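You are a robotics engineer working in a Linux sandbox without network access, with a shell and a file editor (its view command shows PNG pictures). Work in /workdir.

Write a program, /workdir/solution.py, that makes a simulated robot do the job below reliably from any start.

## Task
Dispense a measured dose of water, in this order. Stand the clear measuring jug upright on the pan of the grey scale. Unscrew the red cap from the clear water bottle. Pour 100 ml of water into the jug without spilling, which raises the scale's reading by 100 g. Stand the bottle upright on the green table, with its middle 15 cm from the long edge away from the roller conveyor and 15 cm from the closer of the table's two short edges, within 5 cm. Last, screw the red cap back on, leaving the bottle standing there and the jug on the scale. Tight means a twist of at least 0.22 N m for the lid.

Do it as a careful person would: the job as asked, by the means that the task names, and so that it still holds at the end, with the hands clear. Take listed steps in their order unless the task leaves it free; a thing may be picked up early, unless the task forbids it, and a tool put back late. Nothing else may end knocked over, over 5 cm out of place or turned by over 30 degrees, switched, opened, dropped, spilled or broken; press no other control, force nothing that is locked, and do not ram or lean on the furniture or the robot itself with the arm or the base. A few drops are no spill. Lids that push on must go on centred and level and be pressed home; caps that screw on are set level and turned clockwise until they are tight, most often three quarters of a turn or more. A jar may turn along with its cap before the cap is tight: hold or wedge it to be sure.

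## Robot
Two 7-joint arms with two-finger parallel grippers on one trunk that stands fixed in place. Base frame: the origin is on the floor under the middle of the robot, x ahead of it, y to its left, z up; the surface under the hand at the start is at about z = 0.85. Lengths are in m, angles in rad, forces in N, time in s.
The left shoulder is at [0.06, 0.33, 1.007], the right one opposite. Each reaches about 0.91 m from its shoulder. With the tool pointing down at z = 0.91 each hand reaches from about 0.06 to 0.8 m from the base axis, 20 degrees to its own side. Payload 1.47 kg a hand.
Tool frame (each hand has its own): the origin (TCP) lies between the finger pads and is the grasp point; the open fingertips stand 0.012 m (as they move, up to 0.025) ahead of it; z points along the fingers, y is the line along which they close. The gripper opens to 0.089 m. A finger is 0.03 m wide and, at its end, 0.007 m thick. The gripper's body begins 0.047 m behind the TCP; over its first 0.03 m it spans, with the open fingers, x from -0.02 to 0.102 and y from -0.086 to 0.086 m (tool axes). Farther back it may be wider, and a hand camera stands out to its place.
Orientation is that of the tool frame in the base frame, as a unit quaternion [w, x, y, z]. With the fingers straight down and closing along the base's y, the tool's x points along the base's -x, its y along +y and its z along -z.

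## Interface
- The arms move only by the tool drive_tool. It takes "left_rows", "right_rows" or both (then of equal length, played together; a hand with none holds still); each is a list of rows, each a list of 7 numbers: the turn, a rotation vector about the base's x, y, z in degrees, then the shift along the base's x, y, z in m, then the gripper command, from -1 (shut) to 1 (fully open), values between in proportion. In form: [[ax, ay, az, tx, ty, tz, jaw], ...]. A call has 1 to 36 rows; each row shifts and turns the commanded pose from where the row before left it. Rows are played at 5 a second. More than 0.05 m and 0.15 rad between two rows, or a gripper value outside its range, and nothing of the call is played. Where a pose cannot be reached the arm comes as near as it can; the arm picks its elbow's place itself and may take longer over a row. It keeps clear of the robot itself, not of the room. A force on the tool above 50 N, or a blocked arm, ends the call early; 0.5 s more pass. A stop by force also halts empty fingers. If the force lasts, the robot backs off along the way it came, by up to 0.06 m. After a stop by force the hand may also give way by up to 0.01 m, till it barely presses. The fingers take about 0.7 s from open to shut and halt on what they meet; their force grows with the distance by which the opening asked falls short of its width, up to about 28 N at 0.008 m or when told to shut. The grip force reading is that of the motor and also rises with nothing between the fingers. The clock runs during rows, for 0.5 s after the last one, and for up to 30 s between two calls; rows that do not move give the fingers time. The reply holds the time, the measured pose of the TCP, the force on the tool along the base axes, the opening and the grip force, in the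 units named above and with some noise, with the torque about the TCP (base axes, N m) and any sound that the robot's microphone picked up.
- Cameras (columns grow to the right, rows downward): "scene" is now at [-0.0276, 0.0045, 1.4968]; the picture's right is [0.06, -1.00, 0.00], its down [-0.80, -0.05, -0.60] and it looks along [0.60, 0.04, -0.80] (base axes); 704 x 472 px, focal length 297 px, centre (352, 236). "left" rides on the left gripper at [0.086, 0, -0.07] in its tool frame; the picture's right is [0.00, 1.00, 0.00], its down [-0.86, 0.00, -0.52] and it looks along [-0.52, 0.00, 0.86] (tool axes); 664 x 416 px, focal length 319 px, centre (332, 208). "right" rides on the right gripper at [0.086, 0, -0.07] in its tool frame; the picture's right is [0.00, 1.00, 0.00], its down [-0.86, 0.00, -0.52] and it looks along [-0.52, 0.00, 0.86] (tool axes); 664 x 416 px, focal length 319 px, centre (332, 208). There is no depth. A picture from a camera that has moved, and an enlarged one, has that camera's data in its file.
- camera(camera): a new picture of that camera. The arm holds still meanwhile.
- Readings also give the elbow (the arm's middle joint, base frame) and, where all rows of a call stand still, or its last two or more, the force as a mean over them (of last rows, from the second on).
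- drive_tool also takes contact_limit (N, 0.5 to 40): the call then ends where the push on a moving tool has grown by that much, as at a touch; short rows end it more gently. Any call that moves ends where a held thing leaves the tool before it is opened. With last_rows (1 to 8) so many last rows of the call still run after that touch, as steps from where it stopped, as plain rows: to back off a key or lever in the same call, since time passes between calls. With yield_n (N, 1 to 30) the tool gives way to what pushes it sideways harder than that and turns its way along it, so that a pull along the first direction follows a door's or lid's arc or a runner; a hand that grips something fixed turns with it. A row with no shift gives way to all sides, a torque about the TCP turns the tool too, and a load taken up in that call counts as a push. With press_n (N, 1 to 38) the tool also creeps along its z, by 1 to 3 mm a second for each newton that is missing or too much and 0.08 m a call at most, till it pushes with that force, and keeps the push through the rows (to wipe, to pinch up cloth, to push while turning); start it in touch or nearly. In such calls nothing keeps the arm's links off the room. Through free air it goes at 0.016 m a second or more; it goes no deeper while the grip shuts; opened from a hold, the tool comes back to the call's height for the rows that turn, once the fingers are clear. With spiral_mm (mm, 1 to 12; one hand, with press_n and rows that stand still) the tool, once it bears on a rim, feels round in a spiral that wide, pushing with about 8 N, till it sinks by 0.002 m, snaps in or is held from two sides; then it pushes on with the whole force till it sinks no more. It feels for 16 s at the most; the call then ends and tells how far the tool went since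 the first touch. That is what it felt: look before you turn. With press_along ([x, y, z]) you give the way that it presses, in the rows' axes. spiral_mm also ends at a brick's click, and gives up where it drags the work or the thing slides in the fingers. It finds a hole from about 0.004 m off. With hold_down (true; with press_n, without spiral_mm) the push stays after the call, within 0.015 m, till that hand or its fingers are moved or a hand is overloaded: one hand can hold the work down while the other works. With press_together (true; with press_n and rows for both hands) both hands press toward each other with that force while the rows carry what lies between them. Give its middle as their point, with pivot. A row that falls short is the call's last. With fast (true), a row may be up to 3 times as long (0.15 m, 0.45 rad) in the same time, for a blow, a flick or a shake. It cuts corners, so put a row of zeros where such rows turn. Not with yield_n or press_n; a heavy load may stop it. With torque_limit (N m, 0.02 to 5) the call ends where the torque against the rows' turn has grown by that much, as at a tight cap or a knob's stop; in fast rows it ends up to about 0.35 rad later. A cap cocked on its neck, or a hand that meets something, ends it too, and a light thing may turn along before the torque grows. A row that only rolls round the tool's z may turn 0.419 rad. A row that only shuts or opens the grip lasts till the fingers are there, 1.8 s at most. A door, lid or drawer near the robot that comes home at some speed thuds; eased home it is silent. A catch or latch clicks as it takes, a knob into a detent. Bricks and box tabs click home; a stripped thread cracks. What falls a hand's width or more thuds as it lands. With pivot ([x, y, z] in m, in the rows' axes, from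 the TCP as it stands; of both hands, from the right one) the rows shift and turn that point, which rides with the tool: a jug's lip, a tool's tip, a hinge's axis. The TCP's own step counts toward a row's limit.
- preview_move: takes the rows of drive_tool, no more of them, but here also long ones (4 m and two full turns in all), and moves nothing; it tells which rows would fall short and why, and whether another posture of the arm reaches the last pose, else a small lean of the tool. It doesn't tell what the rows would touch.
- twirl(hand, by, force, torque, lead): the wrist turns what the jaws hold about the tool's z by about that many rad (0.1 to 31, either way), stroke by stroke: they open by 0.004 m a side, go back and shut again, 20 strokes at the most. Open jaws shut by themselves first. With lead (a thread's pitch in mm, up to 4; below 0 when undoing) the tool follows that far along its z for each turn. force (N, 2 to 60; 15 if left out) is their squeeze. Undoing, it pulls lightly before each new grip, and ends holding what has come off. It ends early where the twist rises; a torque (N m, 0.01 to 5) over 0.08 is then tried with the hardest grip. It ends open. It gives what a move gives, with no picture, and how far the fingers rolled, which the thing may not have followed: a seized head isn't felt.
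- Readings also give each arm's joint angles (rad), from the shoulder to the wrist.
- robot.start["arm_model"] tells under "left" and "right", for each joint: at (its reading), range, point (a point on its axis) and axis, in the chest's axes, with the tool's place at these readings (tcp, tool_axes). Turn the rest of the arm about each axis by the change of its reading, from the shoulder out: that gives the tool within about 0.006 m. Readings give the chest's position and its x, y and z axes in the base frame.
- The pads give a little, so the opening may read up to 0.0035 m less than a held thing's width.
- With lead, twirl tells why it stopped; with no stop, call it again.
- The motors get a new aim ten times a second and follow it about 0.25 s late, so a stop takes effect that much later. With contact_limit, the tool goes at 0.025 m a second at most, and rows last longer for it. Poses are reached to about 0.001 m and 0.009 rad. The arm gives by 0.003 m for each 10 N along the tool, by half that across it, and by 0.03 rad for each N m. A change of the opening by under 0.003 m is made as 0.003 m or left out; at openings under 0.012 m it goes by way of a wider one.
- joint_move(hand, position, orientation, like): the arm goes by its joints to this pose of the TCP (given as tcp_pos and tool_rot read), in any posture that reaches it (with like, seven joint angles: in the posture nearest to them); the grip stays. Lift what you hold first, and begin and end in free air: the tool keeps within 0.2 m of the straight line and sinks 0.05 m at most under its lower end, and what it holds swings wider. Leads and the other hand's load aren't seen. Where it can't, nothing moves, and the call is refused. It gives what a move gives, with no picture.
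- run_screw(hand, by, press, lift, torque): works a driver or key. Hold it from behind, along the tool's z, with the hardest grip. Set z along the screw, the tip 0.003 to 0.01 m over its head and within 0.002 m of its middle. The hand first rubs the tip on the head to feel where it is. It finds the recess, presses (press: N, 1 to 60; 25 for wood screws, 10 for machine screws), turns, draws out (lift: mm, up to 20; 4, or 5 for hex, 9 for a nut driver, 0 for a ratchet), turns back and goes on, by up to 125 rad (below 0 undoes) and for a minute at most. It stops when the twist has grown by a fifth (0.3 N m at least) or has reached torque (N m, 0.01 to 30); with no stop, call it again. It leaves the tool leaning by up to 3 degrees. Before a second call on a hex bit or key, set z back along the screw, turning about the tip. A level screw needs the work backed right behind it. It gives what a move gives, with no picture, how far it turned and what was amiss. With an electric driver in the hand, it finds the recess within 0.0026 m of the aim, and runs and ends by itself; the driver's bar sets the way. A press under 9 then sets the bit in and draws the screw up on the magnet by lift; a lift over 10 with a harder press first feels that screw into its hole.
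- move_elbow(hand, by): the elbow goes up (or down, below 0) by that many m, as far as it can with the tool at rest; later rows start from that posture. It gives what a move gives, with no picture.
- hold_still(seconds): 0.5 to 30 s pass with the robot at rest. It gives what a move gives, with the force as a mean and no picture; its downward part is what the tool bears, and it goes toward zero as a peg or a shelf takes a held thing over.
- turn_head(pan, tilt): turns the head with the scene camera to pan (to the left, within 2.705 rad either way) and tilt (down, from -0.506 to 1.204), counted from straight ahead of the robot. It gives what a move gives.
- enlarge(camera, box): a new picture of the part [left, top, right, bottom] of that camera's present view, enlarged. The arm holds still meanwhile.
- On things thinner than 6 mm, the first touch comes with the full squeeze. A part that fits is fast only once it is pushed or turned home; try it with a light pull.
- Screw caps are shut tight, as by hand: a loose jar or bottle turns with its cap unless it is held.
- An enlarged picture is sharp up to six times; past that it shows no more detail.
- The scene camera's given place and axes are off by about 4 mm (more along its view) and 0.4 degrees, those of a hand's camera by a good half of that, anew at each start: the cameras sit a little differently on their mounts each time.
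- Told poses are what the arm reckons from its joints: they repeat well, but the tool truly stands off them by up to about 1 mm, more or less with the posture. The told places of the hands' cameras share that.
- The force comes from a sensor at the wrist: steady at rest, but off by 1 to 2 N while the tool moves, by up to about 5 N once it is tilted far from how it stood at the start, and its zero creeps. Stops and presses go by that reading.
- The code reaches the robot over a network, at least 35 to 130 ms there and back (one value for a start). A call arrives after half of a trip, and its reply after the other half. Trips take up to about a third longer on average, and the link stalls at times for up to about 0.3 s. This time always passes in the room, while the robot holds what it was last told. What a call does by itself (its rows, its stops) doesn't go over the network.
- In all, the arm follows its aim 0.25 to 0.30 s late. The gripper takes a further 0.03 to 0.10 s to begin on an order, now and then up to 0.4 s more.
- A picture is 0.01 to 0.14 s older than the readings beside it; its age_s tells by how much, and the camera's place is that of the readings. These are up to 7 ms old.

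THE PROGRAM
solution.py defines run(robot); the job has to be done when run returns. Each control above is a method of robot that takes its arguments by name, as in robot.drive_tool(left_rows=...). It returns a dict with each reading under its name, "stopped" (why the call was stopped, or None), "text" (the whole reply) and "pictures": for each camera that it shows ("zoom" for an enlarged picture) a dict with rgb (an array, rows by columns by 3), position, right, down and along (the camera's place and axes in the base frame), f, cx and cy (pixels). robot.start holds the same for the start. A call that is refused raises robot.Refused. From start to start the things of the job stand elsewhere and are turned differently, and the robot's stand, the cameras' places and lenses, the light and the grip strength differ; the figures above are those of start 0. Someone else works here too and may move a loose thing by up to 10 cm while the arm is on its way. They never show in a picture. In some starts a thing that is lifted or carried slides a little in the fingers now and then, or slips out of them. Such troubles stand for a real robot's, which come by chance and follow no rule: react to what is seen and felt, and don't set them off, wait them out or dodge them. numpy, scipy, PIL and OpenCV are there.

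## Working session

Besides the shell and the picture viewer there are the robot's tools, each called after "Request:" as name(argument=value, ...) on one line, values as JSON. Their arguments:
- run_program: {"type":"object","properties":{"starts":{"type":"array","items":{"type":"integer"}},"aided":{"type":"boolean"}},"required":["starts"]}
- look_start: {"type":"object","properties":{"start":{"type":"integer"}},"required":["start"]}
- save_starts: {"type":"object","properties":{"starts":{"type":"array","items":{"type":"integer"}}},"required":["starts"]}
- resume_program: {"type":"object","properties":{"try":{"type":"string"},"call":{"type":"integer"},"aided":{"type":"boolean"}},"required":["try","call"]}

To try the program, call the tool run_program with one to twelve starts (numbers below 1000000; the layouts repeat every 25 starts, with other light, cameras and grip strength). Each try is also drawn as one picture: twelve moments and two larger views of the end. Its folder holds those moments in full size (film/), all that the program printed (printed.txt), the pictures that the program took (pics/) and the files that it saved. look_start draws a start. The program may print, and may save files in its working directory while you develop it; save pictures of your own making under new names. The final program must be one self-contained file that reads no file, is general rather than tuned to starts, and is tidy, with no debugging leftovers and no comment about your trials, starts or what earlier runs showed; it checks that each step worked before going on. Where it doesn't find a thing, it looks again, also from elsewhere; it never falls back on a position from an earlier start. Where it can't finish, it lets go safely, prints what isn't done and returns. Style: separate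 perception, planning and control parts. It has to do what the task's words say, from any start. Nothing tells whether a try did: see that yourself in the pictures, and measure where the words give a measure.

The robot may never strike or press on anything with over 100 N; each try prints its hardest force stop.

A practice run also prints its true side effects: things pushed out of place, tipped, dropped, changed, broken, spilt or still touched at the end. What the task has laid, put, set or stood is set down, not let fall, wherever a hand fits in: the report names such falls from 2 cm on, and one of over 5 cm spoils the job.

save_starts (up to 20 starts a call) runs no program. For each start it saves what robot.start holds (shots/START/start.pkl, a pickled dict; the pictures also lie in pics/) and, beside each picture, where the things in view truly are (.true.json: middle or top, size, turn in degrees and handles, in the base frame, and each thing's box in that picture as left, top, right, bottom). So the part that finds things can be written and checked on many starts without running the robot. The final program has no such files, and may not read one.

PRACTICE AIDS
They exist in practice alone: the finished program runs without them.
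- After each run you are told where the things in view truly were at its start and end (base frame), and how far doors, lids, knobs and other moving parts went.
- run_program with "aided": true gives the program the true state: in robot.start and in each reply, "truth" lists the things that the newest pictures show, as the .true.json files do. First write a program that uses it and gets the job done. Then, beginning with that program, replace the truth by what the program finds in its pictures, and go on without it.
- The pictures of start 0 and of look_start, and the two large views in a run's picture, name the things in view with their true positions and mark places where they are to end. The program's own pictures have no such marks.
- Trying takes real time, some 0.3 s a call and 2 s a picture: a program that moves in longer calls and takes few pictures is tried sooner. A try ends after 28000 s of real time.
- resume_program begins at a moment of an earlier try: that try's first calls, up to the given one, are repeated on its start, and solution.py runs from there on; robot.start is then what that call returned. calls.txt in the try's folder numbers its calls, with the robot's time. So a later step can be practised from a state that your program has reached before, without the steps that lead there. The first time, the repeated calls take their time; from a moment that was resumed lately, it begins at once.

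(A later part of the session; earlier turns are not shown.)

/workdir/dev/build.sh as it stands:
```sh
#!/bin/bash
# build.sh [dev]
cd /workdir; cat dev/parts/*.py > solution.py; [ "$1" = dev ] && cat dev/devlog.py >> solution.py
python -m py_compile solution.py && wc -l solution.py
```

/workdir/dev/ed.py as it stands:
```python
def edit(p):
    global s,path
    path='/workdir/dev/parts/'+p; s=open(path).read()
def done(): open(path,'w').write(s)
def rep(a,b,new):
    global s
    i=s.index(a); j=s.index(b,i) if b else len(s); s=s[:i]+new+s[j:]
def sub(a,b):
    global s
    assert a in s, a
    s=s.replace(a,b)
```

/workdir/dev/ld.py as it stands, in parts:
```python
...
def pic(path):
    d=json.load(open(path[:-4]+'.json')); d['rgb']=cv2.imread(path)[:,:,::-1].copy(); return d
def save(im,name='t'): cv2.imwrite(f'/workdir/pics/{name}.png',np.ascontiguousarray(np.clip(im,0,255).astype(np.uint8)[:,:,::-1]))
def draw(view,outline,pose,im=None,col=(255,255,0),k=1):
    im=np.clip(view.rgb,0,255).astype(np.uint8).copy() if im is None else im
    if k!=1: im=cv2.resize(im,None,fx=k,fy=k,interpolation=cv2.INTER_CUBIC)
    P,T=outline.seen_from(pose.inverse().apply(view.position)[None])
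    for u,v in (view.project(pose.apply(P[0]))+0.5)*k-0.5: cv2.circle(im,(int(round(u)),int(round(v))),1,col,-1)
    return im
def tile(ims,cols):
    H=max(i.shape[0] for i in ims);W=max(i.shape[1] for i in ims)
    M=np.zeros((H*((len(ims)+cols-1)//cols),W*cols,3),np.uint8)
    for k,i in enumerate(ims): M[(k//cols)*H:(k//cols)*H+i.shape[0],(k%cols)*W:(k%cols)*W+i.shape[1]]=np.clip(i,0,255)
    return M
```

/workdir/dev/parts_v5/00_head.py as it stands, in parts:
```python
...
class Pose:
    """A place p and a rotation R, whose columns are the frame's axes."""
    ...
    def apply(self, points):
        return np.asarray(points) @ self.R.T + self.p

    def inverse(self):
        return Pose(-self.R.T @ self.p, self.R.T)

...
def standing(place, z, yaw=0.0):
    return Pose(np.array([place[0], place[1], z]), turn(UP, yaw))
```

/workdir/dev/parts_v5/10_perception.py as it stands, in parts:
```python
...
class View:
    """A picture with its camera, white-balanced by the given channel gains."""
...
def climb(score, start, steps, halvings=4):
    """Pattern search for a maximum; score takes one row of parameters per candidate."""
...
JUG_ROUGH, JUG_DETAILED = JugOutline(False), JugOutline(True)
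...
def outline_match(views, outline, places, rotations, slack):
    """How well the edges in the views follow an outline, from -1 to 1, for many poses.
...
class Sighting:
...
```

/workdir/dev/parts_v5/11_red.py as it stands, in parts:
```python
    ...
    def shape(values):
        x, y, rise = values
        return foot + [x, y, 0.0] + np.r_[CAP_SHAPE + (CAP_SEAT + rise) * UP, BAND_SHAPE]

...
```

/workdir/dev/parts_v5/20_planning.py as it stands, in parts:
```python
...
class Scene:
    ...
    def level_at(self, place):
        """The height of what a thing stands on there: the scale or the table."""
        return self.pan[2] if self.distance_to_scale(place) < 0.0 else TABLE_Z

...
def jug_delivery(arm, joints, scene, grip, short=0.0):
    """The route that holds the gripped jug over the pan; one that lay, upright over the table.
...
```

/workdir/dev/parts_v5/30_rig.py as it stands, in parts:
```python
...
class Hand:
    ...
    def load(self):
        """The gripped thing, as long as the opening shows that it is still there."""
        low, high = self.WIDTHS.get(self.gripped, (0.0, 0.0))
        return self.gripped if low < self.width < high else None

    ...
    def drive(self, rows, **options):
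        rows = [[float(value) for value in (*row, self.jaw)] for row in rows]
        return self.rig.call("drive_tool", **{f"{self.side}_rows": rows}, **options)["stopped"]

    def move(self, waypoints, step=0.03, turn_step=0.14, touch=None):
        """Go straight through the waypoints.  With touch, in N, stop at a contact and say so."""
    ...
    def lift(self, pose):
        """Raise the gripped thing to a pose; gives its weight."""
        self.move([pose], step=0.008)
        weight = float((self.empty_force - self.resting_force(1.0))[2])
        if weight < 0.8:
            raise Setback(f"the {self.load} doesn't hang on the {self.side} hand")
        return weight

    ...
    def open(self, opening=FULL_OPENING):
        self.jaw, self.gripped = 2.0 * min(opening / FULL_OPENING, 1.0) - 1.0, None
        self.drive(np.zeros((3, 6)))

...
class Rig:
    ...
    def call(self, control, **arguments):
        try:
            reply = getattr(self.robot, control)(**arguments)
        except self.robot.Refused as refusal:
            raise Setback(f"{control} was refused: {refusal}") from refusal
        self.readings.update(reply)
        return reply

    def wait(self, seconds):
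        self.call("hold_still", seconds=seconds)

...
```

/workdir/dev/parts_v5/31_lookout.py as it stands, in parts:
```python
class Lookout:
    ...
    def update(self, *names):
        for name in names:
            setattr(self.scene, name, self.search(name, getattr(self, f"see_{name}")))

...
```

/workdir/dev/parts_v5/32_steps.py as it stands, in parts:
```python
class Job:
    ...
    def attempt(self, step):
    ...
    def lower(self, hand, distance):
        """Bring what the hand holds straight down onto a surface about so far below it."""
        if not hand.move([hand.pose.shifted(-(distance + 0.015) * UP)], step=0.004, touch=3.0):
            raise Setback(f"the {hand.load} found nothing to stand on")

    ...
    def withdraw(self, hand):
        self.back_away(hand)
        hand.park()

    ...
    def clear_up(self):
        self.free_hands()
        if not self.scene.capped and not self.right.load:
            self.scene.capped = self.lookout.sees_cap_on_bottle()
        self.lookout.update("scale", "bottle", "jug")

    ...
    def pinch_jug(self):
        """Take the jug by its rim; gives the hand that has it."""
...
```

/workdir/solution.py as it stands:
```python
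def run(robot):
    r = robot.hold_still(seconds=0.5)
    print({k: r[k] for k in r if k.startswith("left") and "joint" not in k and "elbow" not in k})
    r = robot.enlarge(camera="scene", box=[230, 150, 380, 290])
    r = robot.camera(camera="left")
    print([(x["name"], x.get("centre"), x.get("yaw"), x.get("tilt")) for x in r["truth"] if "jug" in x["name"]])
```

Request:
resume_program(try="038_start503", call=28, aided=true)

```text
start 503: the program ran to its end; ended at 57 s after 3 calls; force stops 0; side effects: jug is still touched; picture: runs/043_start503/film.png
truly, at the start (base frame, m): measuring jug middle [0.497, 0.176, 0.898], turned 137.0 degrees; kitchen scale pan top [0.65, 0.002, 0.868], turned 180.0 degrees; deionised water bottle middle [0.441, -0.013, 0.971], turned -136.0 degrees; deburring table top [0.45, 0.13, 0.85], turned 180.0 degrees; lid middle [0.441, -0.013, 1.085], turned -136.0 degrees; kitchen scale tare button middle [0.595, 0.106, 0.869], slid to -0.0 (shut 0.0, open 0.002); silver tube sample middle [0.491, 0.398, 0.87], turned -83.0 degrees
truly, at the end (base frame, m): measuring jug middle [0.494, 0.18, 0.939], turned 137.0 degrees; deionised water bottle middle [0.441, -0.013, 0.971], turned -136.0 degrees; deburring table top [0.45, 0.13, 0.85], turned 180.0 degrees; kitchen scale tare button middle [0.595, 0.106, 0.869], slid to -0.0 (shut 0.0, open 0.002); lid middle [0.441, -0.013, 1.085], turned -136.0 degrees; silver tube sample middle [0.491, 0.398, 0.87], turned -83.0 degrees; kitchen scale middle [0.65, 0.02, 0.859], turned 180.0 degrees; silver tube sample middle [0.53, 0.493, 0.87], turned -92.0 degrees; abrasive disc middle [0.83, 0.315, 0.949], turned to 0.0 degrees (shut 0.0, open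 360.0)
truly, parts that move: kitchen scale tare button slides from 0 (shut) to 2 (open) mm: -0 at the start, -0 to -0 on the way, -0 at the end; abrasive disc turns from 0 (shut) to 360 (open) degrees: 0 at the start, 0 to 0 on the way, 0 at the end
{'left_tcp_pos': [0.4306, 0.1711, 0.9649], 'left_tool_rot': [0.315, -0.271, 0.877, 0.24], 'left_ft_force': [0.0, 0.0, -1.6], 'left_mean force': [0.06, 0.1, -1.72], 'left_ft_torque': [0.0, 0.11, -0.01], 'left_grip_width': 0.0095, 'left_grip_force': 28.0}
[('measuring jug', [0.494, 0.18, 0.939], 137.0, 86)]
```

Request:
resume_program(try="038_start503", call=37, aided=true)

```text
start 503: the program ran to its end; ended at 69 s after 3 calls; force stops 0; side effects: jug is still touched; picture: runs/044_start503/film.png
truly, at the start (base frame, m): measuring jug middle [0.497, 0.176, 0.898], turned 137.0 degrees; kitchen scale pan top [0.65, 0.002, 0.868], turned 180.0 degrees; deionised water bottle middle [0.441, -0.013, 0.971], turned -136.0 degrees; deburring table top [0.45, 0.13, 0.85], turned 180.0 degrees; lid middle [0.441, -0.013, 1.085], turned -136.0 degrees; kitchen scale tare button middle [0.595, 0.106, 0.869], slid to -0.0 (shut 0.0, open 0.002); silver tube sample middle [0.491, 0.398, 0.87], turned -83.0 degrees
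truly, at the end (base frame, m): measuring jug middle [0.451, 0.159, 0.949], turned -146.0 degrees; deionised water bottle middle [0.441, -0.013, 0.971], turned -136.0 degrees; deburring table top [0.45, 0.13, 0.85], turned 180.0 degrees; lid middle [0.441, -0.013, 1.085], turned -136.0 degrees; kitchen scale tare button middle [0.595, 0.106, 0.869], slid to -0.0 (shut 0.0, open 0.002); silver tube sample middle [0.491, 0.398, 0.87], turned -83.0 degrees; kitchen scale middle [0.65, 0.02, 0.859], turned 180.0 degrees; silver tube sample middle [0.53, 0.493, 0.87], turned -92.0 degrees
truly, parts that move: kitchen scale tare button slides from 0 (shut) to 2 (open) mm: -0 at the start, -0 to -0 on the way, -0 at the end; abrasive disc turns from 0 (shut) to 360 (open) degrees: 0 at the start, 0 to 0 on the way, 0 at the end
{'left_tcp_pos': [0.3945, 0.1606, 1.0065], 'left_tool_rot': [0.13, -0.668, 0.73, -0.054], 'left_ft_force': [-0.1, 0.0, -1.4], 'left_mean force': [-0.16, -0.03, -1.48], 'left_ft_torque': [0.0, 0.09, 0.0], 'left_grip_width': 0.0053, 'left_grip_force': 27.1}
[('measuring jug', [0.451, 0.159, 0.949], -146.0, 16)]
```

```bash
cd /workdir/runs; ls 040_start503/pics 044_start503/pics; python - <<'E'
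import cv2,numpy as np,glob
ims=[]
for d in ('040_start503','044_start503','043_start503'):
    row=[]
    for k in ('zoom','left'):
        f=sorted(glob.glob(f'{d}/pics/*{k}.png'))[-1]
        im=cv2.imread(f); s=400/im.shape[0]; im=cv2.resize(im,None,fx=s,fy=s,interpolation=cv2.INTER_AREA)
        c=np.zeros((400,640,3),np.uint8); c[:,:im.shape[1]]=im[:,:640]; cv2.putText(c,f,(4,16),0,0.5,(0,255,255),1); row.append(c)
    ims.append(np.hstack(row))
cv2.imwrite('/tmp/m.png',np.vstack(ims))
E
```

```text
040_start503/pics:
058_zoom.json
058_zoom.png
059_zoom.json
059_zoom.png
060_left.json
060_left.png

044_start503/pics:
051_zoom.json
051_zoom.png
052_left.json
052_left.png
```

View /tmp/m.png

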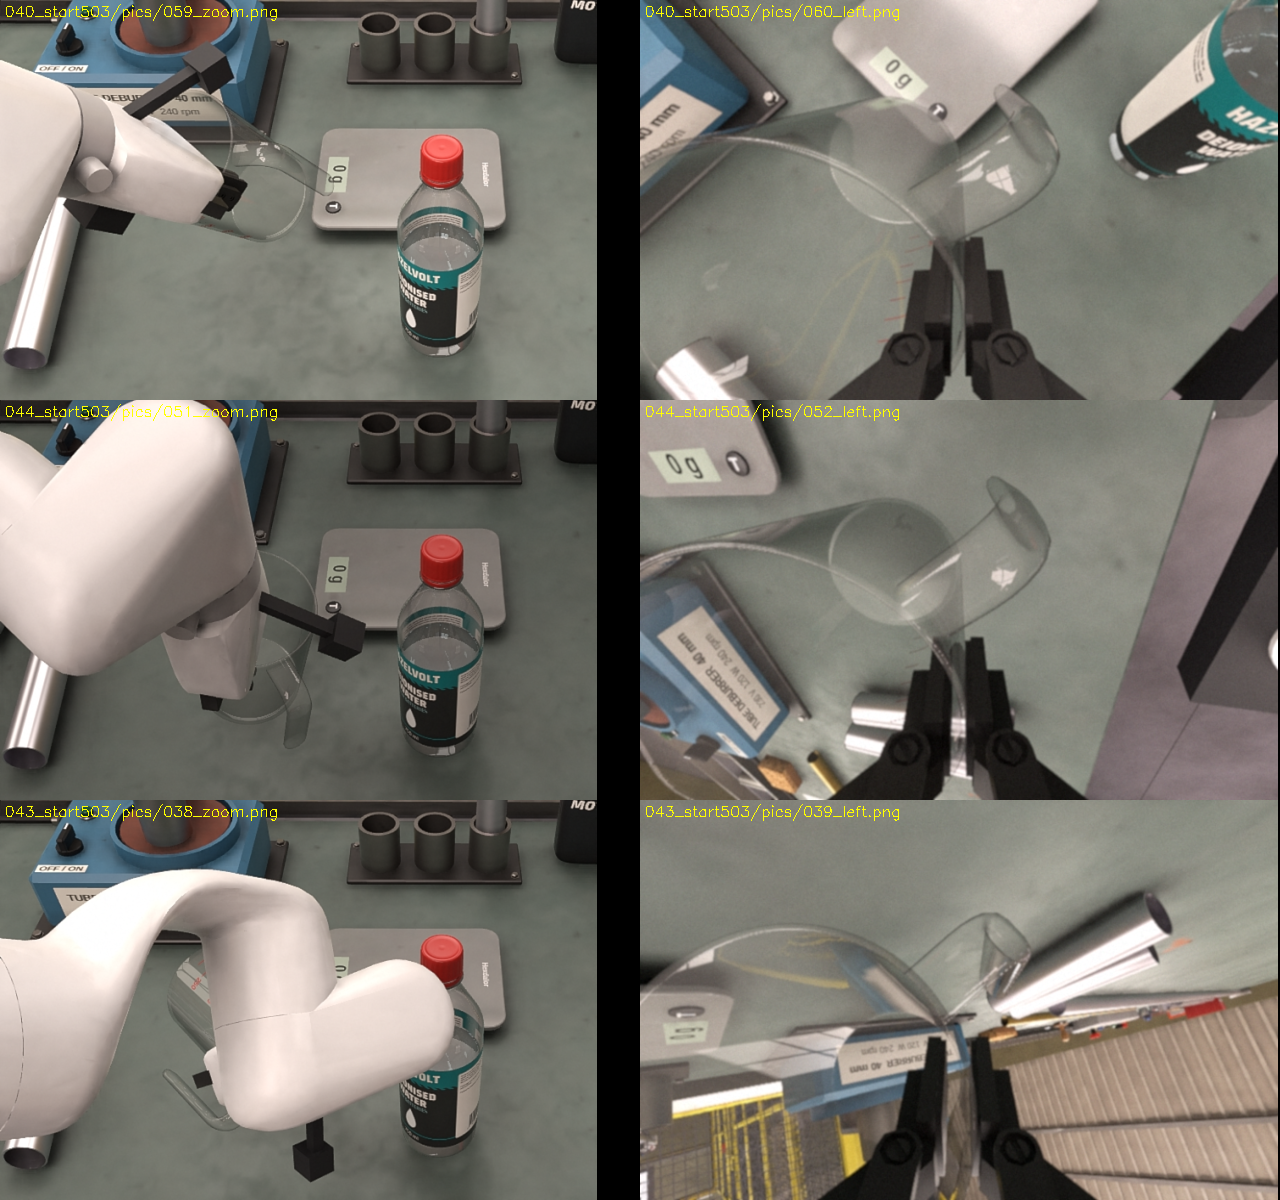

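```bash
cd /workdir; cat dev/ld.py; cat runs/044_start503/pics/052_left.json; grep -n "refit_pinched" runs/033_start14*/log.txt | head -3; grep -B4 refit_pinched runs/033_start144/log.txt | cut -c1-200; ls runs/033_start144/pics | head -40 | tr '\n' ' '
```

```text
import glob, json, cv2, numpy as np, time, sys, os
np.set_printoptions(precision=4,suppress=True,linewidth=170)
for f in sorted(glob.glob('/workdir/dev/parts/*.py')): exec(compile(open(f).read(),f,'exec'),globals())
def pic(path):
    d=json.load(open(path[:-4]+'.json')); d['rgb']=cv2.imread(path)[:,:,::-1].copy(); return d
def save(im,name='t'): cv2.imwrite(f'/workdir/pics/{name}.png',np.ascontiguousarray(np.clip(im,0,255).astype(np.uint8)[:,:,::-1]))
def draw(view,outline,pose,im=None,col=(255,255,0),k=1):
    im=np.clip(view.rgb,0,255).astype(np.uint8).copy() if im is None else im
    if k!=1: im=cv2.resize(im,None,fx=k,fy=k,interpolation=cv2.INTER_CUBIC)
    P,T=outline.seen_from(pose.inverse().apply(view.position)[None])
    for u,v in (view.project(pose.apply(P[0]))+0.5)*k-0.5: cv2.circle(im,(int(round(u)),int(round(v))),1,col,-1)
    return im
def tile(ims,cols):
    H=max(i.shape[0] for i in ims);W=max(i.shape[1] for i in ims)
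    M=np.zeros((H*((len(ims)+cols-1)//cols),W*cols,3),np.uint8)
    for k,i in enumerate(ims): M[(k//cols)*H:(k//cols)*H+i.shape[0],(k%cols)*W:(k%cols)*W+i.shape[1]]=np.clip(i,0,255)
    return M
{"position": [0.3697, 0.0698, 1.0642], "right": [-0.9626, 0.0987, -0.252], "down": [-0.0738, 0.8002, 0.5952], "along": [0.2603, 0.5916, -0.763], "f": 319.4, "cx": 332.0, "cy": 208.0, "age_s": 0.138}runs/033_start146/log.txt:47:    refit_pinched_jug -> S(P([0.3881 0.2031 0.85  ] z[0. 0. 1.] yaw -6 tilt 0) q=0.43)
runs/033_start147/log.txt:86:    refit_pinched_jug -> S(P([0.6276 0.2669 0.85  ] z[0. 0. 1.] yaw 42 tilt 0) q=0.43)
runs/033_start148/log.txt:47:    refit_pinched_jug -> S(P([0.4026 0.0639 0.85  ] z[0. 0. 1.] yaw 150 tilt 0) q=0.43)grep: runs/033_start144/log.txt: No such file or directory
ls: cannot access 'runs/033_start144/pics': No such file or directory
```

```bash
cd /workdir; python - <<'E'
import json
d=json.load(open('shots/3/pics/000_scene.true.json'))
print([x for x in (d if isinstance(d,list) else d.get('things',d)) if 'jug' in x['name']])
E
cat > dev/hook_data.py <<'E'

import pickle
def _loosen(hand, extra):
    hand.jaw = 2.0 * (hand.width + extra) / FULL_OPENING - 1.0
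    hand.drive(np.zeros((1, 6))); hand.jaw = -1.0; hand.drive(np.zeros((2, 6)))
def run(robot):
    job = Job(robot)
    job.attempt(job.survey)
    data = []
    for _ in range(2):
        if job.scene.jug_is_on_pan: break
        try: hand = job.pinch_jug()
        except Setback:
            job.clear_up(); hand = job.pinch_jug()
        scene = job.scene
        grip = scene.jug.inverse() @ hand.pose
        route = jug_delivery(hand.arm, hand.joints, scene, grip)
        hand.lift(route.waypoints[1])
        for k, pose in enumerate(route.waypoints[2:]):
            hand.move([pose], step=0.012, turn_step=0.08)
            if k % 2 == 0 and k < len(route.waypoints) - 3: continue
            job.rig.wait(0.5)
            r = job.rig.call("camera", camera=hand.side)
            t = [x for x in r["truth"] if "jug" in x["name"]]
            data.append(dict(pic=r["pictures"][hand.side], gains=hand.camera.gains, tool=(hand.pose.p, hand.pose.R), grip=(grip.p, grip.R), truth=t and t[0], width=hand.width, last=k == len(route.waypoints) - 3))
        jug = hand.pose @ grip.inverse()
        scene.jug = standing(jug.p, scene.level_at(jug.p), jug.yaw)
        pickle.dump(data, open("held.pkl", "wb"))
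        if scene.jug_is_on_pan: break
        job.lower(hand, jug.p[2] - scene.jug.p[2]); hand.open(PINCH_OPENING); job.withdraw(hand)
        job.lookout.update("scale", "jug")
E
dev/build.sh dev; cat dev/hook_data.py >> solution.py
```

```text
[{'name': 'measuring jug', 'centre': [0.497, 0.176, 0.898], 'size': [0.173, 0.12, 0.145], 'yaw': 137.0, 'tilt': 86, 'foot_top_z': [0.801, 0.996], 'handles': [[0.439, 0.22, 0.863]], 'box': [315, 136, 401, 220]}]
2278 solution.py
```

Request:
run_program(starts=[428,453,478,400,402,404,407,409], aided=true)

```text
start 428: the program ran to its end; ended at 152 s after 100 calls; force stops 0; side effects: jug is still touched; picture: runs/045_start428/film.png
truly, at the start (base frame, m): measuring jug middle [0.497, 0.176, 0.898], turned 137.0 degrees; kitchen scale pan top [0.65, 0.002, 0.868], turned 180.0 degrees; deionised water bottle middle [0.441, -0.013, 0.971], turned -136.0 degrees; deburring table top [0.45, 0.13, 0.85], turned 180.0 degrees; lid middle [0.441, -0.013, 1.085], turned -136.0 degrees
truly, at the end (base frame, m): measuring jug middle [0.652, -0.011, 0.963], turned -46.0 degrees; kitchen scale pan top [0.65, 0.002, 0.868], turned 180.0 degrees; deionised water bottle middle [0.441, -0.013, 0.971], turned -136.0 degrees; deburring table top [0.45, 0.13, 0.85], turned 180.0 degrees; kitchen scale middle [0.65, 0.02, 0.859], turned 180.0 degrees; kitchen scale tare button middle [0.595, 0.106, 0.869], slid to -0.0 (shut 0.0, open 0.002); lid middle [0.441, -0.013, 1.085], turned -136.0 degrees; silver tube sample middle [0.89, -0.085, 0.958], turned 180.0 degrees; abrasive disc middle [0.83, 0.315, 0.949], turned to 0.0 degrees (shut 0.0, open 360.0); lid middle [0.92, -0.24, 1.065],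 turned -90.0 degrees; motor oil bottle middle [0.92, -0.24, 0.961], turned -90.0 degrees; silver tube sample middle [0.491, 0.398, 0.87], turned -83.0 degrees
truly, parts that move: kitchen scale tare button slides from 0 (shut) to 2 (open) mm: -0 at the start, -0 to -0 on the way, -0 at the end; abrasive disc turns from 0 (shut) to 360 (open) degrees: 0 at the start, 0 to 0 on the way, 0 at the end; deburrer switch turns from 0 (shut) to 60 (open) degrees: 0 at the start, 0 to 0 on the way, 0 at the end

start 453: the program ran to its end; ended at 131 s after 82 calls; force stops 0; side effects: jug is still touched; picture: runs/045_start453/film.png
truly, at the start (base frame, m): measuring jug middle [0.497, 0.177, 0.898], turned 137.0 degrees; kitchen scale pan top [0.65, 0.002, 0.868], turned 180.0 degrees; deionised water bottle middle [0.441, -0.013, 0.971], turned -136.0 degrees; deburring table top [0.45, 0.13, 0.85], turned 180.0 degrees; lid middle [0.441, -0.013, 1.085], turned -136.0 degrees
truly, at the end (base frame, m): measuring jug middle [0.664, -0.001, 0.963], turned -51.0 degrees; kitchen scale pan top [0.65, 0.002, 0.868], turned 180.0 degrees; deionised water bottle middle [0.441, -0.013, 0.971], turned -136.0 degrees; deburring table top [0.45, 0.13, 0.85], turned 180.0 degrees; kitchen scale middle [0.65, 0.02, 0.859], turned 180.0 degrees; kitchen scale tare button middle [0.595, 0.106, 0.869], slid to -0.0 (shut 0.0, open 0.002); lid middle [0.441, -0.013, 1.085], turned -136.0 degrees; silver tube sample middle [0.89, -0.085, 0.958], turned 180.0 degrees; abrasive disc middle [0.83, 0.315, 0.949], turned to 0.0 degrees (shut 0.0, open 360.0); silver tube sample middle [0.491, 0.398, 0.87], turned -83.0 degrees; lid middle [0.92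, -0.24, 1.065], turned -90.0 degrees; motor oil bottle middle [0.92, -0.24, 0.961], turned -90.0 degrees
truly, parts that move: kitchen scale tare button slides from 0 (shut) to 2 (open) mm: -0 at the start, -0 to -0 on the way, -0 at the end; abrasive disc turns from 0 (shut) to 360 (open) degrees: 0 at the start, 0 to 0 on the way, 0 at the end; deburrer switch turns from 0 (shut) to 60 (open) degrees: 0 at the start, 0 to 0 on the way, 0 at the end

start 478: the program ran to its end; ended at 125 s after 82 calls; force stops 0; side effects: jug is still touched; picture: runs/045_start478/film.png
truly, at the start (base frame, m): measuring jug middle [0.497, 0.176, 0.898], turned 137.0 degrees; kitchen scale pan top [0.65, 0.002, 0.868], turned 180.0 degrees; deionised water bottle middle [0.441, -0.013, 0.971], turned -136.0 degrees; deburring table top [0.45, 0.13, 0.85], turned 180.0 degrees; lid middle [0.441, -0.013, 1.085], turned -136.0 degrees; kitchen scale tare button middle [0.595, 0.106, 0.869], slid to -0.0 (shut 0.0, open 0.002); silver tube sample middle [0.491, 0.398, 0.87], turned -83.0 degrees
truly, at the end (base frame, m): measuring jug middle [0.659, -0.002, 0.963], turned -47.0 degrees; kitchen scale pan top [0.65, 0.002, 0.868], turned 180.0 degrees; deionised water bottle middle [0.441, -0.013, 0.971], turned -136.0 degrees; deburring table top [0.45, 0.13, 0.85], turned 180.0 degrees; kitchen scale middle [0.65, 0.02, 0.859], turned 180.0 degrees; kitchen scale tare button middle [0.595, 0.106, 0.869], slid to -0.0 (shut 0.0, open 0.002); lid middle [0.441, -0.013, 1.085], turned -136.0 degrees; silver tube sample middle [0.89, -0.085, 0.958], turned 180.0 degrees; abrasive disc middle [0.83, 0.315, 0.949], turned to 0.0 degrees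 (shut 0.0, open 360.0); silver tube sample middle [0.491, 0.398, 0.87], turned -83.0 degrees; lid middle [0.92, -0.24, 1.065], turned -90.0 degrees; motor oil bottle middle [0.92, -0.24, 0.961], turned -90.0 degrees
truly, parts that move: kitchen scale tare button slides from 0 (shut) to 2 (open) mm: -0 at the start, -0 to -0 on the way, -0 at the end; abrasive disc turns from 0 (shut) to 360 (open) degrees: 0 at the start, 0 to 0 on the way, 0 at the end; deburrer switch turns from 0 (shut) to 60 (open) degrees: 0 at the start, 0 to 0 on the way, 0 at the end

start 400: the program ran to its end; ended at 66 s after 48 calls; force stops 0; side effects: jug is still touched; picture: runs/045_start400/film.png
truly, at the start (base frame, m): measuring jug middle [0.284, 0.101, 0.922], turned 89.0 degrees; kitchen scale pan top [0.6, -0.048, 0.868], turned 180.0 degrees; deionised water bottle middle [0.43, -0.115, 0.971], turned 109.0 degrees; deburring table top [0.4, 0.08, 0.85], turned 180.0 degrees; lid middle [0.43, -0.115, 1.085], turned 109.0 degrees; kitchen scale tare button middle [0.545, 0.056, 0.869], slid to -0.0 (shut 0.0, open 0.002); kitchen scale middle [0.6, -0.03, 0.859], turned 180.0 degrees; silver tube sample middle [0.441, 0.348, 0.87], turned -83.0 degrees
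truly, at the end (base frame, m): measuring jug middle [0.611, -0.038, 0.963], turned 37.0 degrees; kitchen scale pan top [0.6, -0.048, 0.868], turned 180.0 degrees; deionised water bottle middle [0.43, -0.115, 0.971], turned 109.0 degrees; deburring table top [0.4, 0.08, 0.85], turned 180.0 degrees; kitchen scale middle [0.6, -0.03, 0.859], turned 180.0 degrees; kitchen scale tare button middle [0.545, 0.056, 0.869], slid to -0.0 (shut 0.0, open 0.002); lid middle [0.43, -0.115, 1.085], turned 109.0 degrees; silver tube sample middle [0.84, -0.135, 0.958], turned 180.0 degrees; abrasive disc middle [0.78, 0.265, 0.949], turned to 0.0 degrees (shut 0.0, open 360.0); silver tube sample middle [0.441, 0.348, 0.87], turned -83.0 degrees; motor oil bottle middle [0.87, -0.29, 0.961], turned -90.0 degrees; deburrer switch middle [0.745, 0.39, 0.952], turned to 0.0 degrees (shut 0.0, open 60.0); silver tube sample middle [0.48, 0.443, 0.87], turned -92.0 degrees
truly, parts that move: kitchen scale tare button slides from 0 (shut) to 2 (open) mm: -0 at the start, -0 to -0 on the way, -0 at the end; abrasive disc turns from 0 (shut) to 360 (open) degrees: 0 at the start, 0 to 0 on the way, 0 at the end; deburrer switch turns from 0 (shut) to 60 (open) degrees: 0 at the start, 0 to 0 on the way, 0 at the end

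start 402: the program ran to its end; ended at 64 s after 44 calls; force stops 0; side effects: jug is still touched; picture: runs/045_start402/film.png
truly, at the start (base frame, m): measuring jug middle [0.405, 0.158, 0.922], turned 120.0 degrees; kitchen scale pan top [0.65, -0.048, 0.868], turned 180.0 degrees; deionised water bottle middle [0.457, -0.281, 0.971], turned 160.0 degrees; deburring table top [0.45, 0.08, 0.85], turned 180.0 degrees; lid middle [0.457, -0.281, 1.085], turned 160.0 degrees
truly, at the end (base frame, m): measuring jug middle [0.633, -0.041, 0.963], turned 152.0 degrees; kitchen scale pan top [0.65, -0.048, 0.868], turned 180.0 degrees; deionised water bottle middle [0.457, -0.281, 0.971], turned 160.0 degrees; deburring table top [0.45, 0.08, 0.85], turned 180.0 degrees; kitchen scale middle [0.65, -0.03, 0.859], turned 180.0 degrees; kitchen scale tare button middle [0.595, 0.056, 0.869], slid to -0.0 (shut 0.0, open 0.002); silver tube sample middle [0.89, -0.135, 0.958], turned 180.0 degrees; lid middle [0.457, -0.281, 1.085], turned 160.0 degrees; abrasive disc middle [0.83, 0.265, 0.949], turned to 0.0 degrees (shut 0.0, open 360.0); lid middle [0.92, -0.29, 1.065], turned -90.0 degrees; motor oil bottle middle [0.92, -0.29, 0.961], turned -90.0 degrees; silver tube sample middle [0.491, 0.348, 0.87], turned -83.0 degrees
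truly, parts that move: kitchen scale tare button slides from 0 (shut) to 2 (open) mm: -0 at the start, -0 to -0 on the way, -0 at the end; abrasive disc turns from 0 (shut) to 360 (open) degrees: 0 at the start, 0 to 0 on the way, 0 at the end; deburrer switch turns from 0 (shut) to 60 (open) degrees: 0 at the start, 0 to 0 on the way, 0 at the end

start 404: the program ran to its end; ended at 67 s after 44 calls; force stops 0; side effects: jug is still touched; picture: runs/045_start404/film.png
truly, at the start (base frame, m): measuring jug middle [0.423, 0.158, 0.922], turned -60.0 degrees; kitchen scale pan top [0.7, 0.002, 0.868], turned 180.0 degrees; deionised water bottle middle [0.491, -0.1, 0.971], turned 99.0 degrees; deburring table top [0.5, 0.13, 0.85], turned 180.0 degrees; lid middle [0.491, -0.1, 1.085], turned 99.0 degrees
truly, at the end (base frame, m): measuring jug middle [0.716, -0.01, 0.963], turned -29.0 degrees; kitchen scale pan top [0.7, 0.002, 0.868], turned 180.0 degrees; deionised water bottle middle [0.491, -0.1, 0.971], turned 99.0 degrees; deburring table top [0.5, 0.13, 0.85], turned 180.0 degrees; kitchen scale middle [0.7, 0.02, 0.859], turned 180.0 degrees; kitchen scale tare button middle [0.645, 0.106, 0.869], slid to -0.0 (shut 0.0, open 0.002); silver tube sample middle [0.94, -0.085, 0.958], turned 180.0 degrees; lid middle [0.491, -0.1, 1.085], turned 99.0 degrees; lid middle [0.97, -0.24, 1.065], turned -90.0 degrees; motor oil bottle middle [0.97, -0.24, 0.961], turned -90.0 degrees; silver tube sample middle [0.541, 0.398, 0.87], turned -83.0 degrees
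truly, parts that move: kitchen scale tare button slides from 0 (shut) to 2 (open) mm: -0 at the start, -0 to -0 on the way, -0 at the end; abrasive disc turns from 0 (shut) to 360 (open) degrees: 0 at the start, 0 to 0 on the way, 0 at the end; deburrer switch turns from 0 (shut) to 60 (open) degrees: 0 at the start, 0 to 0 on the way, 0 at the end

start 407: the program ran to its end; ended at 67 s after 44 calls; force stops 0; side effects: jug is still touched; picture: runs/045_start407/film.png
truly, at the start (base frame, m): measuring jug middle [0.582, 0.245, 0.922], turned -95.0 degrees; kitchen scale pan top [0.65, 0.002, 0.868], turned 180.0 degrees; deionised water bottle middle [0.474, -0.086, 0.971], turned 178.0 degrees; deburring table top [0.45, 0.13, 0.85], turned 180.0 degrees; lid middle [0.474, -0.086, 1.085], turned 178.0 degrees; kitchen scale tare button middle [0.595, 0.106, 0.869], slid to -0.0 (shut 0.0, open 0.002)
truly, at the end (base frame, m): measuring jug middle [0.664, -0.01, 0.962], turned -32.0 degrees; kitchen scale pan top [0.65, 0.002, 0.868], turned 180.0 degrees; deionised water bottle middle [0.474, -0.086, 0.971], turned 178.0 degrees; deburring table top [0.45, 0.13, 0.85], turned 180.0 degrees; kitchen scale middle [0.65, 0.02, 0.859], turned 180.0 degrees; lid middle [0.474, -0.086, 1.085], turned 178.0 degrees; kitchen scale tare button middle [0.595, 0.106, 0.869], slid to -0.0 (shut 0.0, open 0.002); silver tube sample middle [0.89, -0.085, 0.958], turned 180.0 degrees; lid middle [0.92, -0.24, 1.065], turned -90.0 degrees; motor oil bottle middle [0.92, -0.24, 0.961], turned -90.0 degrees; abrasive disc middle [0.83, 0.315, 0.949], turned to 0.0 degrees (shut 0.0, open 360.0)
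truly, parts that move: kitchen scale tare button slides from 0 (shut) to 2 (open) mm: -0 at the start, -0 to -0 on the way, -0 at the end; abrasive disc turns from 0 (shut) to 360 (open) degrees: 0 at the start, 0 to 0 on the way, 0 at the end; deburrer switch turns from 0 (shut) to 60 (open) degrees: 0 at the start, 0 to 0 on the way, 0 at the end

start 409: the program ran to its end; ended at 67 s after 47 calls; force stops 0; side effects: jug is still touched; picture: runs/045_start409/film.png
truly, at the start (base frame, m): measuring jug middle [0.414, 0.248, 0.922], turned -140.0 degrees; kitchen scale pan top [0.65, 0.002, 0.868], turned 180.0 degrees; deionised water bottle middle [0.452, 0.013, 0.971], turned 45.0 degrees; deburring table top [0.45, 0.13, 0.85], turned 180.0 degrees; lid middle [0.452, 0.013, 1.085], turned 45.0 degrees; kitchen scale tare button middle [0.595, 0.106, 0.869], slid to -0.0 (shut 0.0, open 0.002); kitchen scale middle [0.65, 0.02, 0.859], turned 180.0 degrees
truly, at the end (base frame, m): measuring jug middle [0.634, -0.003, 0.963], turned -167.0 degrees; deionised water bottle middle [0.452, 0.013, 0.971], turned 45.0 degrees; deburring table top [0.45, 0.13, 0.85], turned 180.0 degrees; kitchen scale middle [0.65, 0.02, 0.859], turned 180.0 degrees; lid middle [0.452, 0.013, 1.085], turned 45.0 degrees; kitchen scale tare button middle [0.595, 0.106, 0.869], slid to -0.0 (shut 0.0, open 0.002); silver tube sample middle [0.89, -0.085, 0.958], turned 180.0 degrees; lid middle [0.92, -0.24, 1.065], turned -90.0 degrees; motor oil bottle middle [0.92, -0.24, 0.961], turned -90.0 degrees
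truly, parts that move: kitchen scale tare button slides from 0 (shut) to 2 (open) mm: -0 at the start, -0 to -0 on the way, -0 at the end; abrasive disc turns from 0 (shut) to 360 (open) degrees: 0 at the start, 0 to 0 on the way, 0 at the end; deburrer switch turns from 0 (shut) to 60 (open) degrees: 0 at the start, 0 to 0 on the way, 0 at the end
```

```bash
cd /workdir; python - <<'E'
exec(open('dev/ed.py').read())
edit('10_perception.py')
s+='''

def find_held_jug(view, tool, expected):
    """The jug in the hand's own view, after it may have swung and slid between the pads."""
    held = tool.inverse() @ expected

    def poses(rows):
        """For rows of a rotation vector and a shift, both in the tool's frame."""
        rotations = tool.R @ Rotation.from_rotvec(rows[:, :3]).as_matrix()
        return tool.apply(rows[:, 3:]) + rotations @ held.p, rotations @ held.R

    def match(slack):
        return lambda rows: outline_match([view], JUG_DETAILED, *poses(rows), slack)

    slides = np.arange(-0.02, 0.021, 0.004)
    rows = np.array([(0.0, swing, 0.0, x, 0.0, z) for swing in np.radians(np.arange(-75, 76, 2.5))
                     for x in slides for z in slides])
    fits = []
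    for row in rows[np.argsort(-match(0.002)(rows))[:30:5]]:
        for slack in (0.002, 0.0007):
            row, quality = climb(match(slack), row, [slack / 0.08] * 3 + [slack] * 3, halvings=1)
        fits.append(Sighting(Pose(*(part[0] for part in poses(row[None]))), quality))
    return max(fits, key=lambda fit: fit.quality)
'''
done()
E
cat > dev/t50.py <<'E'
exec(open('/workdir/dev/ld.py').read())
import pickle
def samples():
    for f in sorted(glob.glob('/workdir/runs/*/held.pkl')):
        for d in pickle.load(open(f,'rb')):
            yield f.split('/')[-2],View(d['pic'],d['gains']),Pose(*d['tool']),Pose(*d['grip']),d['truth'],d['width'],d['last']
    d=pickle.load(open('/workdir/runs/045_start428/held.pkl','rb'))[0]
    for run,f,p,q,t in (('040','060',[0.4705,0.1861,1.0234],[0.097, 0.865, -0.365, 0.33],dict(centre=[0.535, 0.182, 0.975],tilt=35,yaw=-107)),('044','052',[0.3945, 0.1606, 1.0065],[0.13, -0.668, 0.73, -0.054],dict(centre=[0.451, 0.159, 0.949],tilt=16,yaw=-146))):
        v=View(pic(f'/workdir/runs/{run}_start503/pics/{f}_left.png'))
        v44=View(pic('/workdir/runs/044_start503/pics/052_left.png')); t44=Pose(np.array([0.3945, 0.1606, 1.0065]),Rotation.from_quat(np.roll([0.13, -0.668, 0.73, -0.054],-1)).as_matrix())
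        tool=Pose(v.position,v.axes.T)@Pose(v44.position,v44.axes.T).inverse()@t44
        yield run,v,tool,Pose(*d['grip']),t,0,True
ims=[]
for name,v,tool,grip,t,w,last in samples():
    t0=time.time(); exp=tool@grip.inverse(); s=find_held_jug(v,tool,exp)
    c=s.pose.apply([0.0145,0,0.0725])
    print(name,'L' if last else ' ',f"w{w:.4f} q={s.quality:.2f} tilt exp {np.degrees(exp.tilt):.0f} seen {np.degrees(s.pose.tilt):.1f} true {t and t['tilt']} turn {np.degrees(exp.gap(s.pose)[1]):.0f}",'err',t and (1000*(c-t['centre'])).round(0),f'{time.time()-t0:.1f}s')
    if last: ims.append(cv2.resize(draw(v,JUG_DETAILED,s.pose),None,fx=0.6,fy=0.6,interpolation=cv2.INTER_AREA))
save(tile(ims,4),'held')
E
python dev/t50.py
```

```text
045_start400   w0.0072 q=0.54 tilt exp 0 seen 1.4 true 1 turn 5 err [ 1. -0. -2.] 0.9s
045_start400   w0.0072 q=0.52 tilt exp 0 seen 1.5 true 1 turn 5 err [ 1. -0. -2.] 0.8s
045_start400   w0.0072 q=0.45 tilt exp 0 seen 15.3 true 0 turn 16 err [-10. -12.   7.] 0.7s
045_start400   w0.0072 q=0.54 tilt exp 0 seen 1.5 true 0 turn 5 err [ 2. -1. -2.] 0.8s
045_start400 L w0.0072 q=0.54 tilt exp 0 seen 1.8 true 1 turn 5 err [ 2. -1. -2.] 0.7s
045_start402   w0.0058 q=0.48 tilt exp 0 seen 1.1 true 1 turn 1 err [ 1. -1.  4.] 0.8s
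045_start402   w0.0058 q=0.45 tilt exp 0 seen 1.0 true 1 turn 1 err [-0. -0.  3.] 0.7s
045_start402   w0.0058 q=0.41 tilt exp 0 seen 2.0 true 1 turn 2 err [-3.  0. -2.] 1.1s
045_start402 L w0.0058 q=0.39 tilt exp 0 seen 1.9 true 1 turn 2 err [ 0. -0. -0.] 0.7s
045_start404   w0.0073 q=0.51 tilt exp 0 seen 1.0 true 1 turn 1 err [1. 0. 2.] 0.8s
045_start404   w0.0073 q=0.51 tilt exp 0 seen 1.2 true 1 turn 1 err [ 1. -0.  4.] 0.7s
045_start404   w0.0073 q=0.49 tilt exp 0 seen 1.6 true 1 turn 1 err [1. 0. 3.] 0.8s
045_start404 L w0.0073 q=0.49 tilt exp 0 seen 1.5 true 1 turn 1 err [ 1. -1.  3.] 0.7s
045_start407   w0.0068 q=0.40 tilt exp 0 seen 4.3 true 4 turn 5 err [ 1. -0.  2.] 0.7s
045_start407   w0.0068 q=0.40 tilt exp 0 seen 5.3 true 4 turn 5 err [ 1. -2.  5.] 0.7s
045_start407   w0.0068 q=0.38 tilt exp 0 seen 6.1 true 4 turn 6 err [1. 1. 2.] 0.7s
045_start407 L w0.0068 q=0.33 tilt exp 0 seen 6.5 true 4 turn 6 err [ 2.  1. -1.] 0.8s
045_start409   w0.0064 q=0.55 tilt exp 0 seen 0.7 true 0 turn 3 err [-1. -0. -2.] 0.8s
045_start409   w0.0060 q=0.54 tilt exp 0 seen 0.2 true 1 turn 2 err [-1.  1. -5.] 0.7s
045_start409   w0.0060 q=0.55 tilt exp 0 seen 0.7 true 0 turn 3 err [ 2. -1. -0.] 0.8s
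045_start409   w0.0060 q=0.56 tilt exp 0 seen 0.8 true 0 turn 4 err [ 2. -2. -3.] 0.7s
045_start409 L w0.0060 q=0.55 tilt exp 0 seen 1.3 true 1 turn 4 err [ 1. -2. -4.] 0.7s
045_start428   w0.0079 q=0.46 tilt exp 68 seen 67.3 true 69 turn 5 err [-1.  0. -4.] 0.6s
045_start428   w0.0079 q=0.60 tilt exp 47 seen 45.9 true 48 turn 6 err [ 2. -1. -1.] 0.7s
045_start428   w0.0079 q=0.62 tilt exp 24 seen 23.1 true 24 turn 5 err [ 3. -0.  0.] 0.8s
045_start428 L w0.0079 q=0.63 tilt exp 0 seen 0.4 true 1 turn 4 err [1. 1. 2.] 0.7s
045_start428   w0.0072 q=0.57 tilt exp 0 seen 1.1 true 1 turn 1 err [ 3.  1. -1.] 0.8s
045_start428   w0.0072 q=0.59 tilt exp 0 seen 1.1 true 1 turn 1 err [ 3.  1. -1.] 0.5s
045_start428   w0.0072 q=0.56 tilt exp 0 seen 0.3 true 0 turn 1 err [3. 2. 1.] 0.7s
045_start428   w0.0072 q=0.59 tilt exp 0 seen 1.5 true 1 turn 2 err [ 3.  1. -1.] 0.8s
045_start428 L w0.0072 q=0.59 tilt exp 0 seen 1.6 true 1 turn 2 err [ 3.  1. -1.] 0.6s
045_start453   w0.0084 q=0.45 tilt exp 68 seen 69.2 true 69 turn 11 err [11.  6. -7.] 0.9s
045_start453   w0.0084 q=0.54 tilt exp 47 seen 45.6 true 48 turn 5 err [-4. -3.  6.] 0.9s
045_start453   w0.0084 q=0.58 tilt exp 24 seen 23.2 true 25 turn 6 err [-1. -1.  7.] 0.8s
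045_start453 L w0.0084 q=0.58 tilt exp 0 seen 0.5 true 1 turn 6 err [-2. -0.  2.] 0.8s
045_start453   w0.0063 q=0.44 tilt exp 0 seen 0.9 true 1 turn 4 err [2. 1. 8.] 0.9s
045_start453   w0.0063 q=0.45 tilt exp 0 seen 0.3 true 1 turn 7 err [ 3.  2. 12.] 0.8s
045_start453   w0.0063 q=0.44 tilt exp 0 seen 1.4 true 1 turn 7 err [3. 1. 5.] 0.8s
045_start453 L w0.0063 q=0.44 tilt exp 0 seen 1.4 true 1 turn 7 err [3. 1. 6.] 0.9s
045_start478   w0.0096 q=0.34 tilt exp 69 seen 89.7 true 69 turn 21 err [ 5.  1. 18.] 0.9s
045_start478   w0.0096 q=0.55 tilt exp 47 seen 46.1 true 48 turn 4 err [ 1.  4. -6.] 0.9s
045_start478   w0.0096 q=0.59 tilt exp 24 seen 23.5 true 24 turn 3 err [ 0.  3. -3.] 0.9s
045_start478 L w0.0096 q=0.56 tilt exp 0 seen 0.7 true 0 turn 3 err [-1.  3. -1.] 0.9s
045_start478   w0.0065 q=0.50 tilt exp 0 seen 0.8 true 0 turn 3 err [-1.  2. -3.] 1.5s
045_start478   w0.0065 q=0.50 tilt exp 0 seen 0.8 true 0 turn 2 err [-1.  2. -2.] 1.2s
045_start478   w0.0065 q=0.50 tilt exp 0 seen 1.4 true 1 turn 3 err [ 0.  1. -5.] 1.0s
045_start478 L w0.0065 q=0.50 tilt exp 0 seen 0.6 true 0 turn 2 err [-1.  0. -2.] 0.7s
040 L w0.0000 q=0.37 tilt exp 1 seen 3.5 true 35 turn 5 err [-36.  39.  -5.] 0.8s
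044 L w0.0000 q=0.45 tilt exp 48 seen 16.1 true 16 turn 37 err [-0.  1.  3.] 0.8s
```

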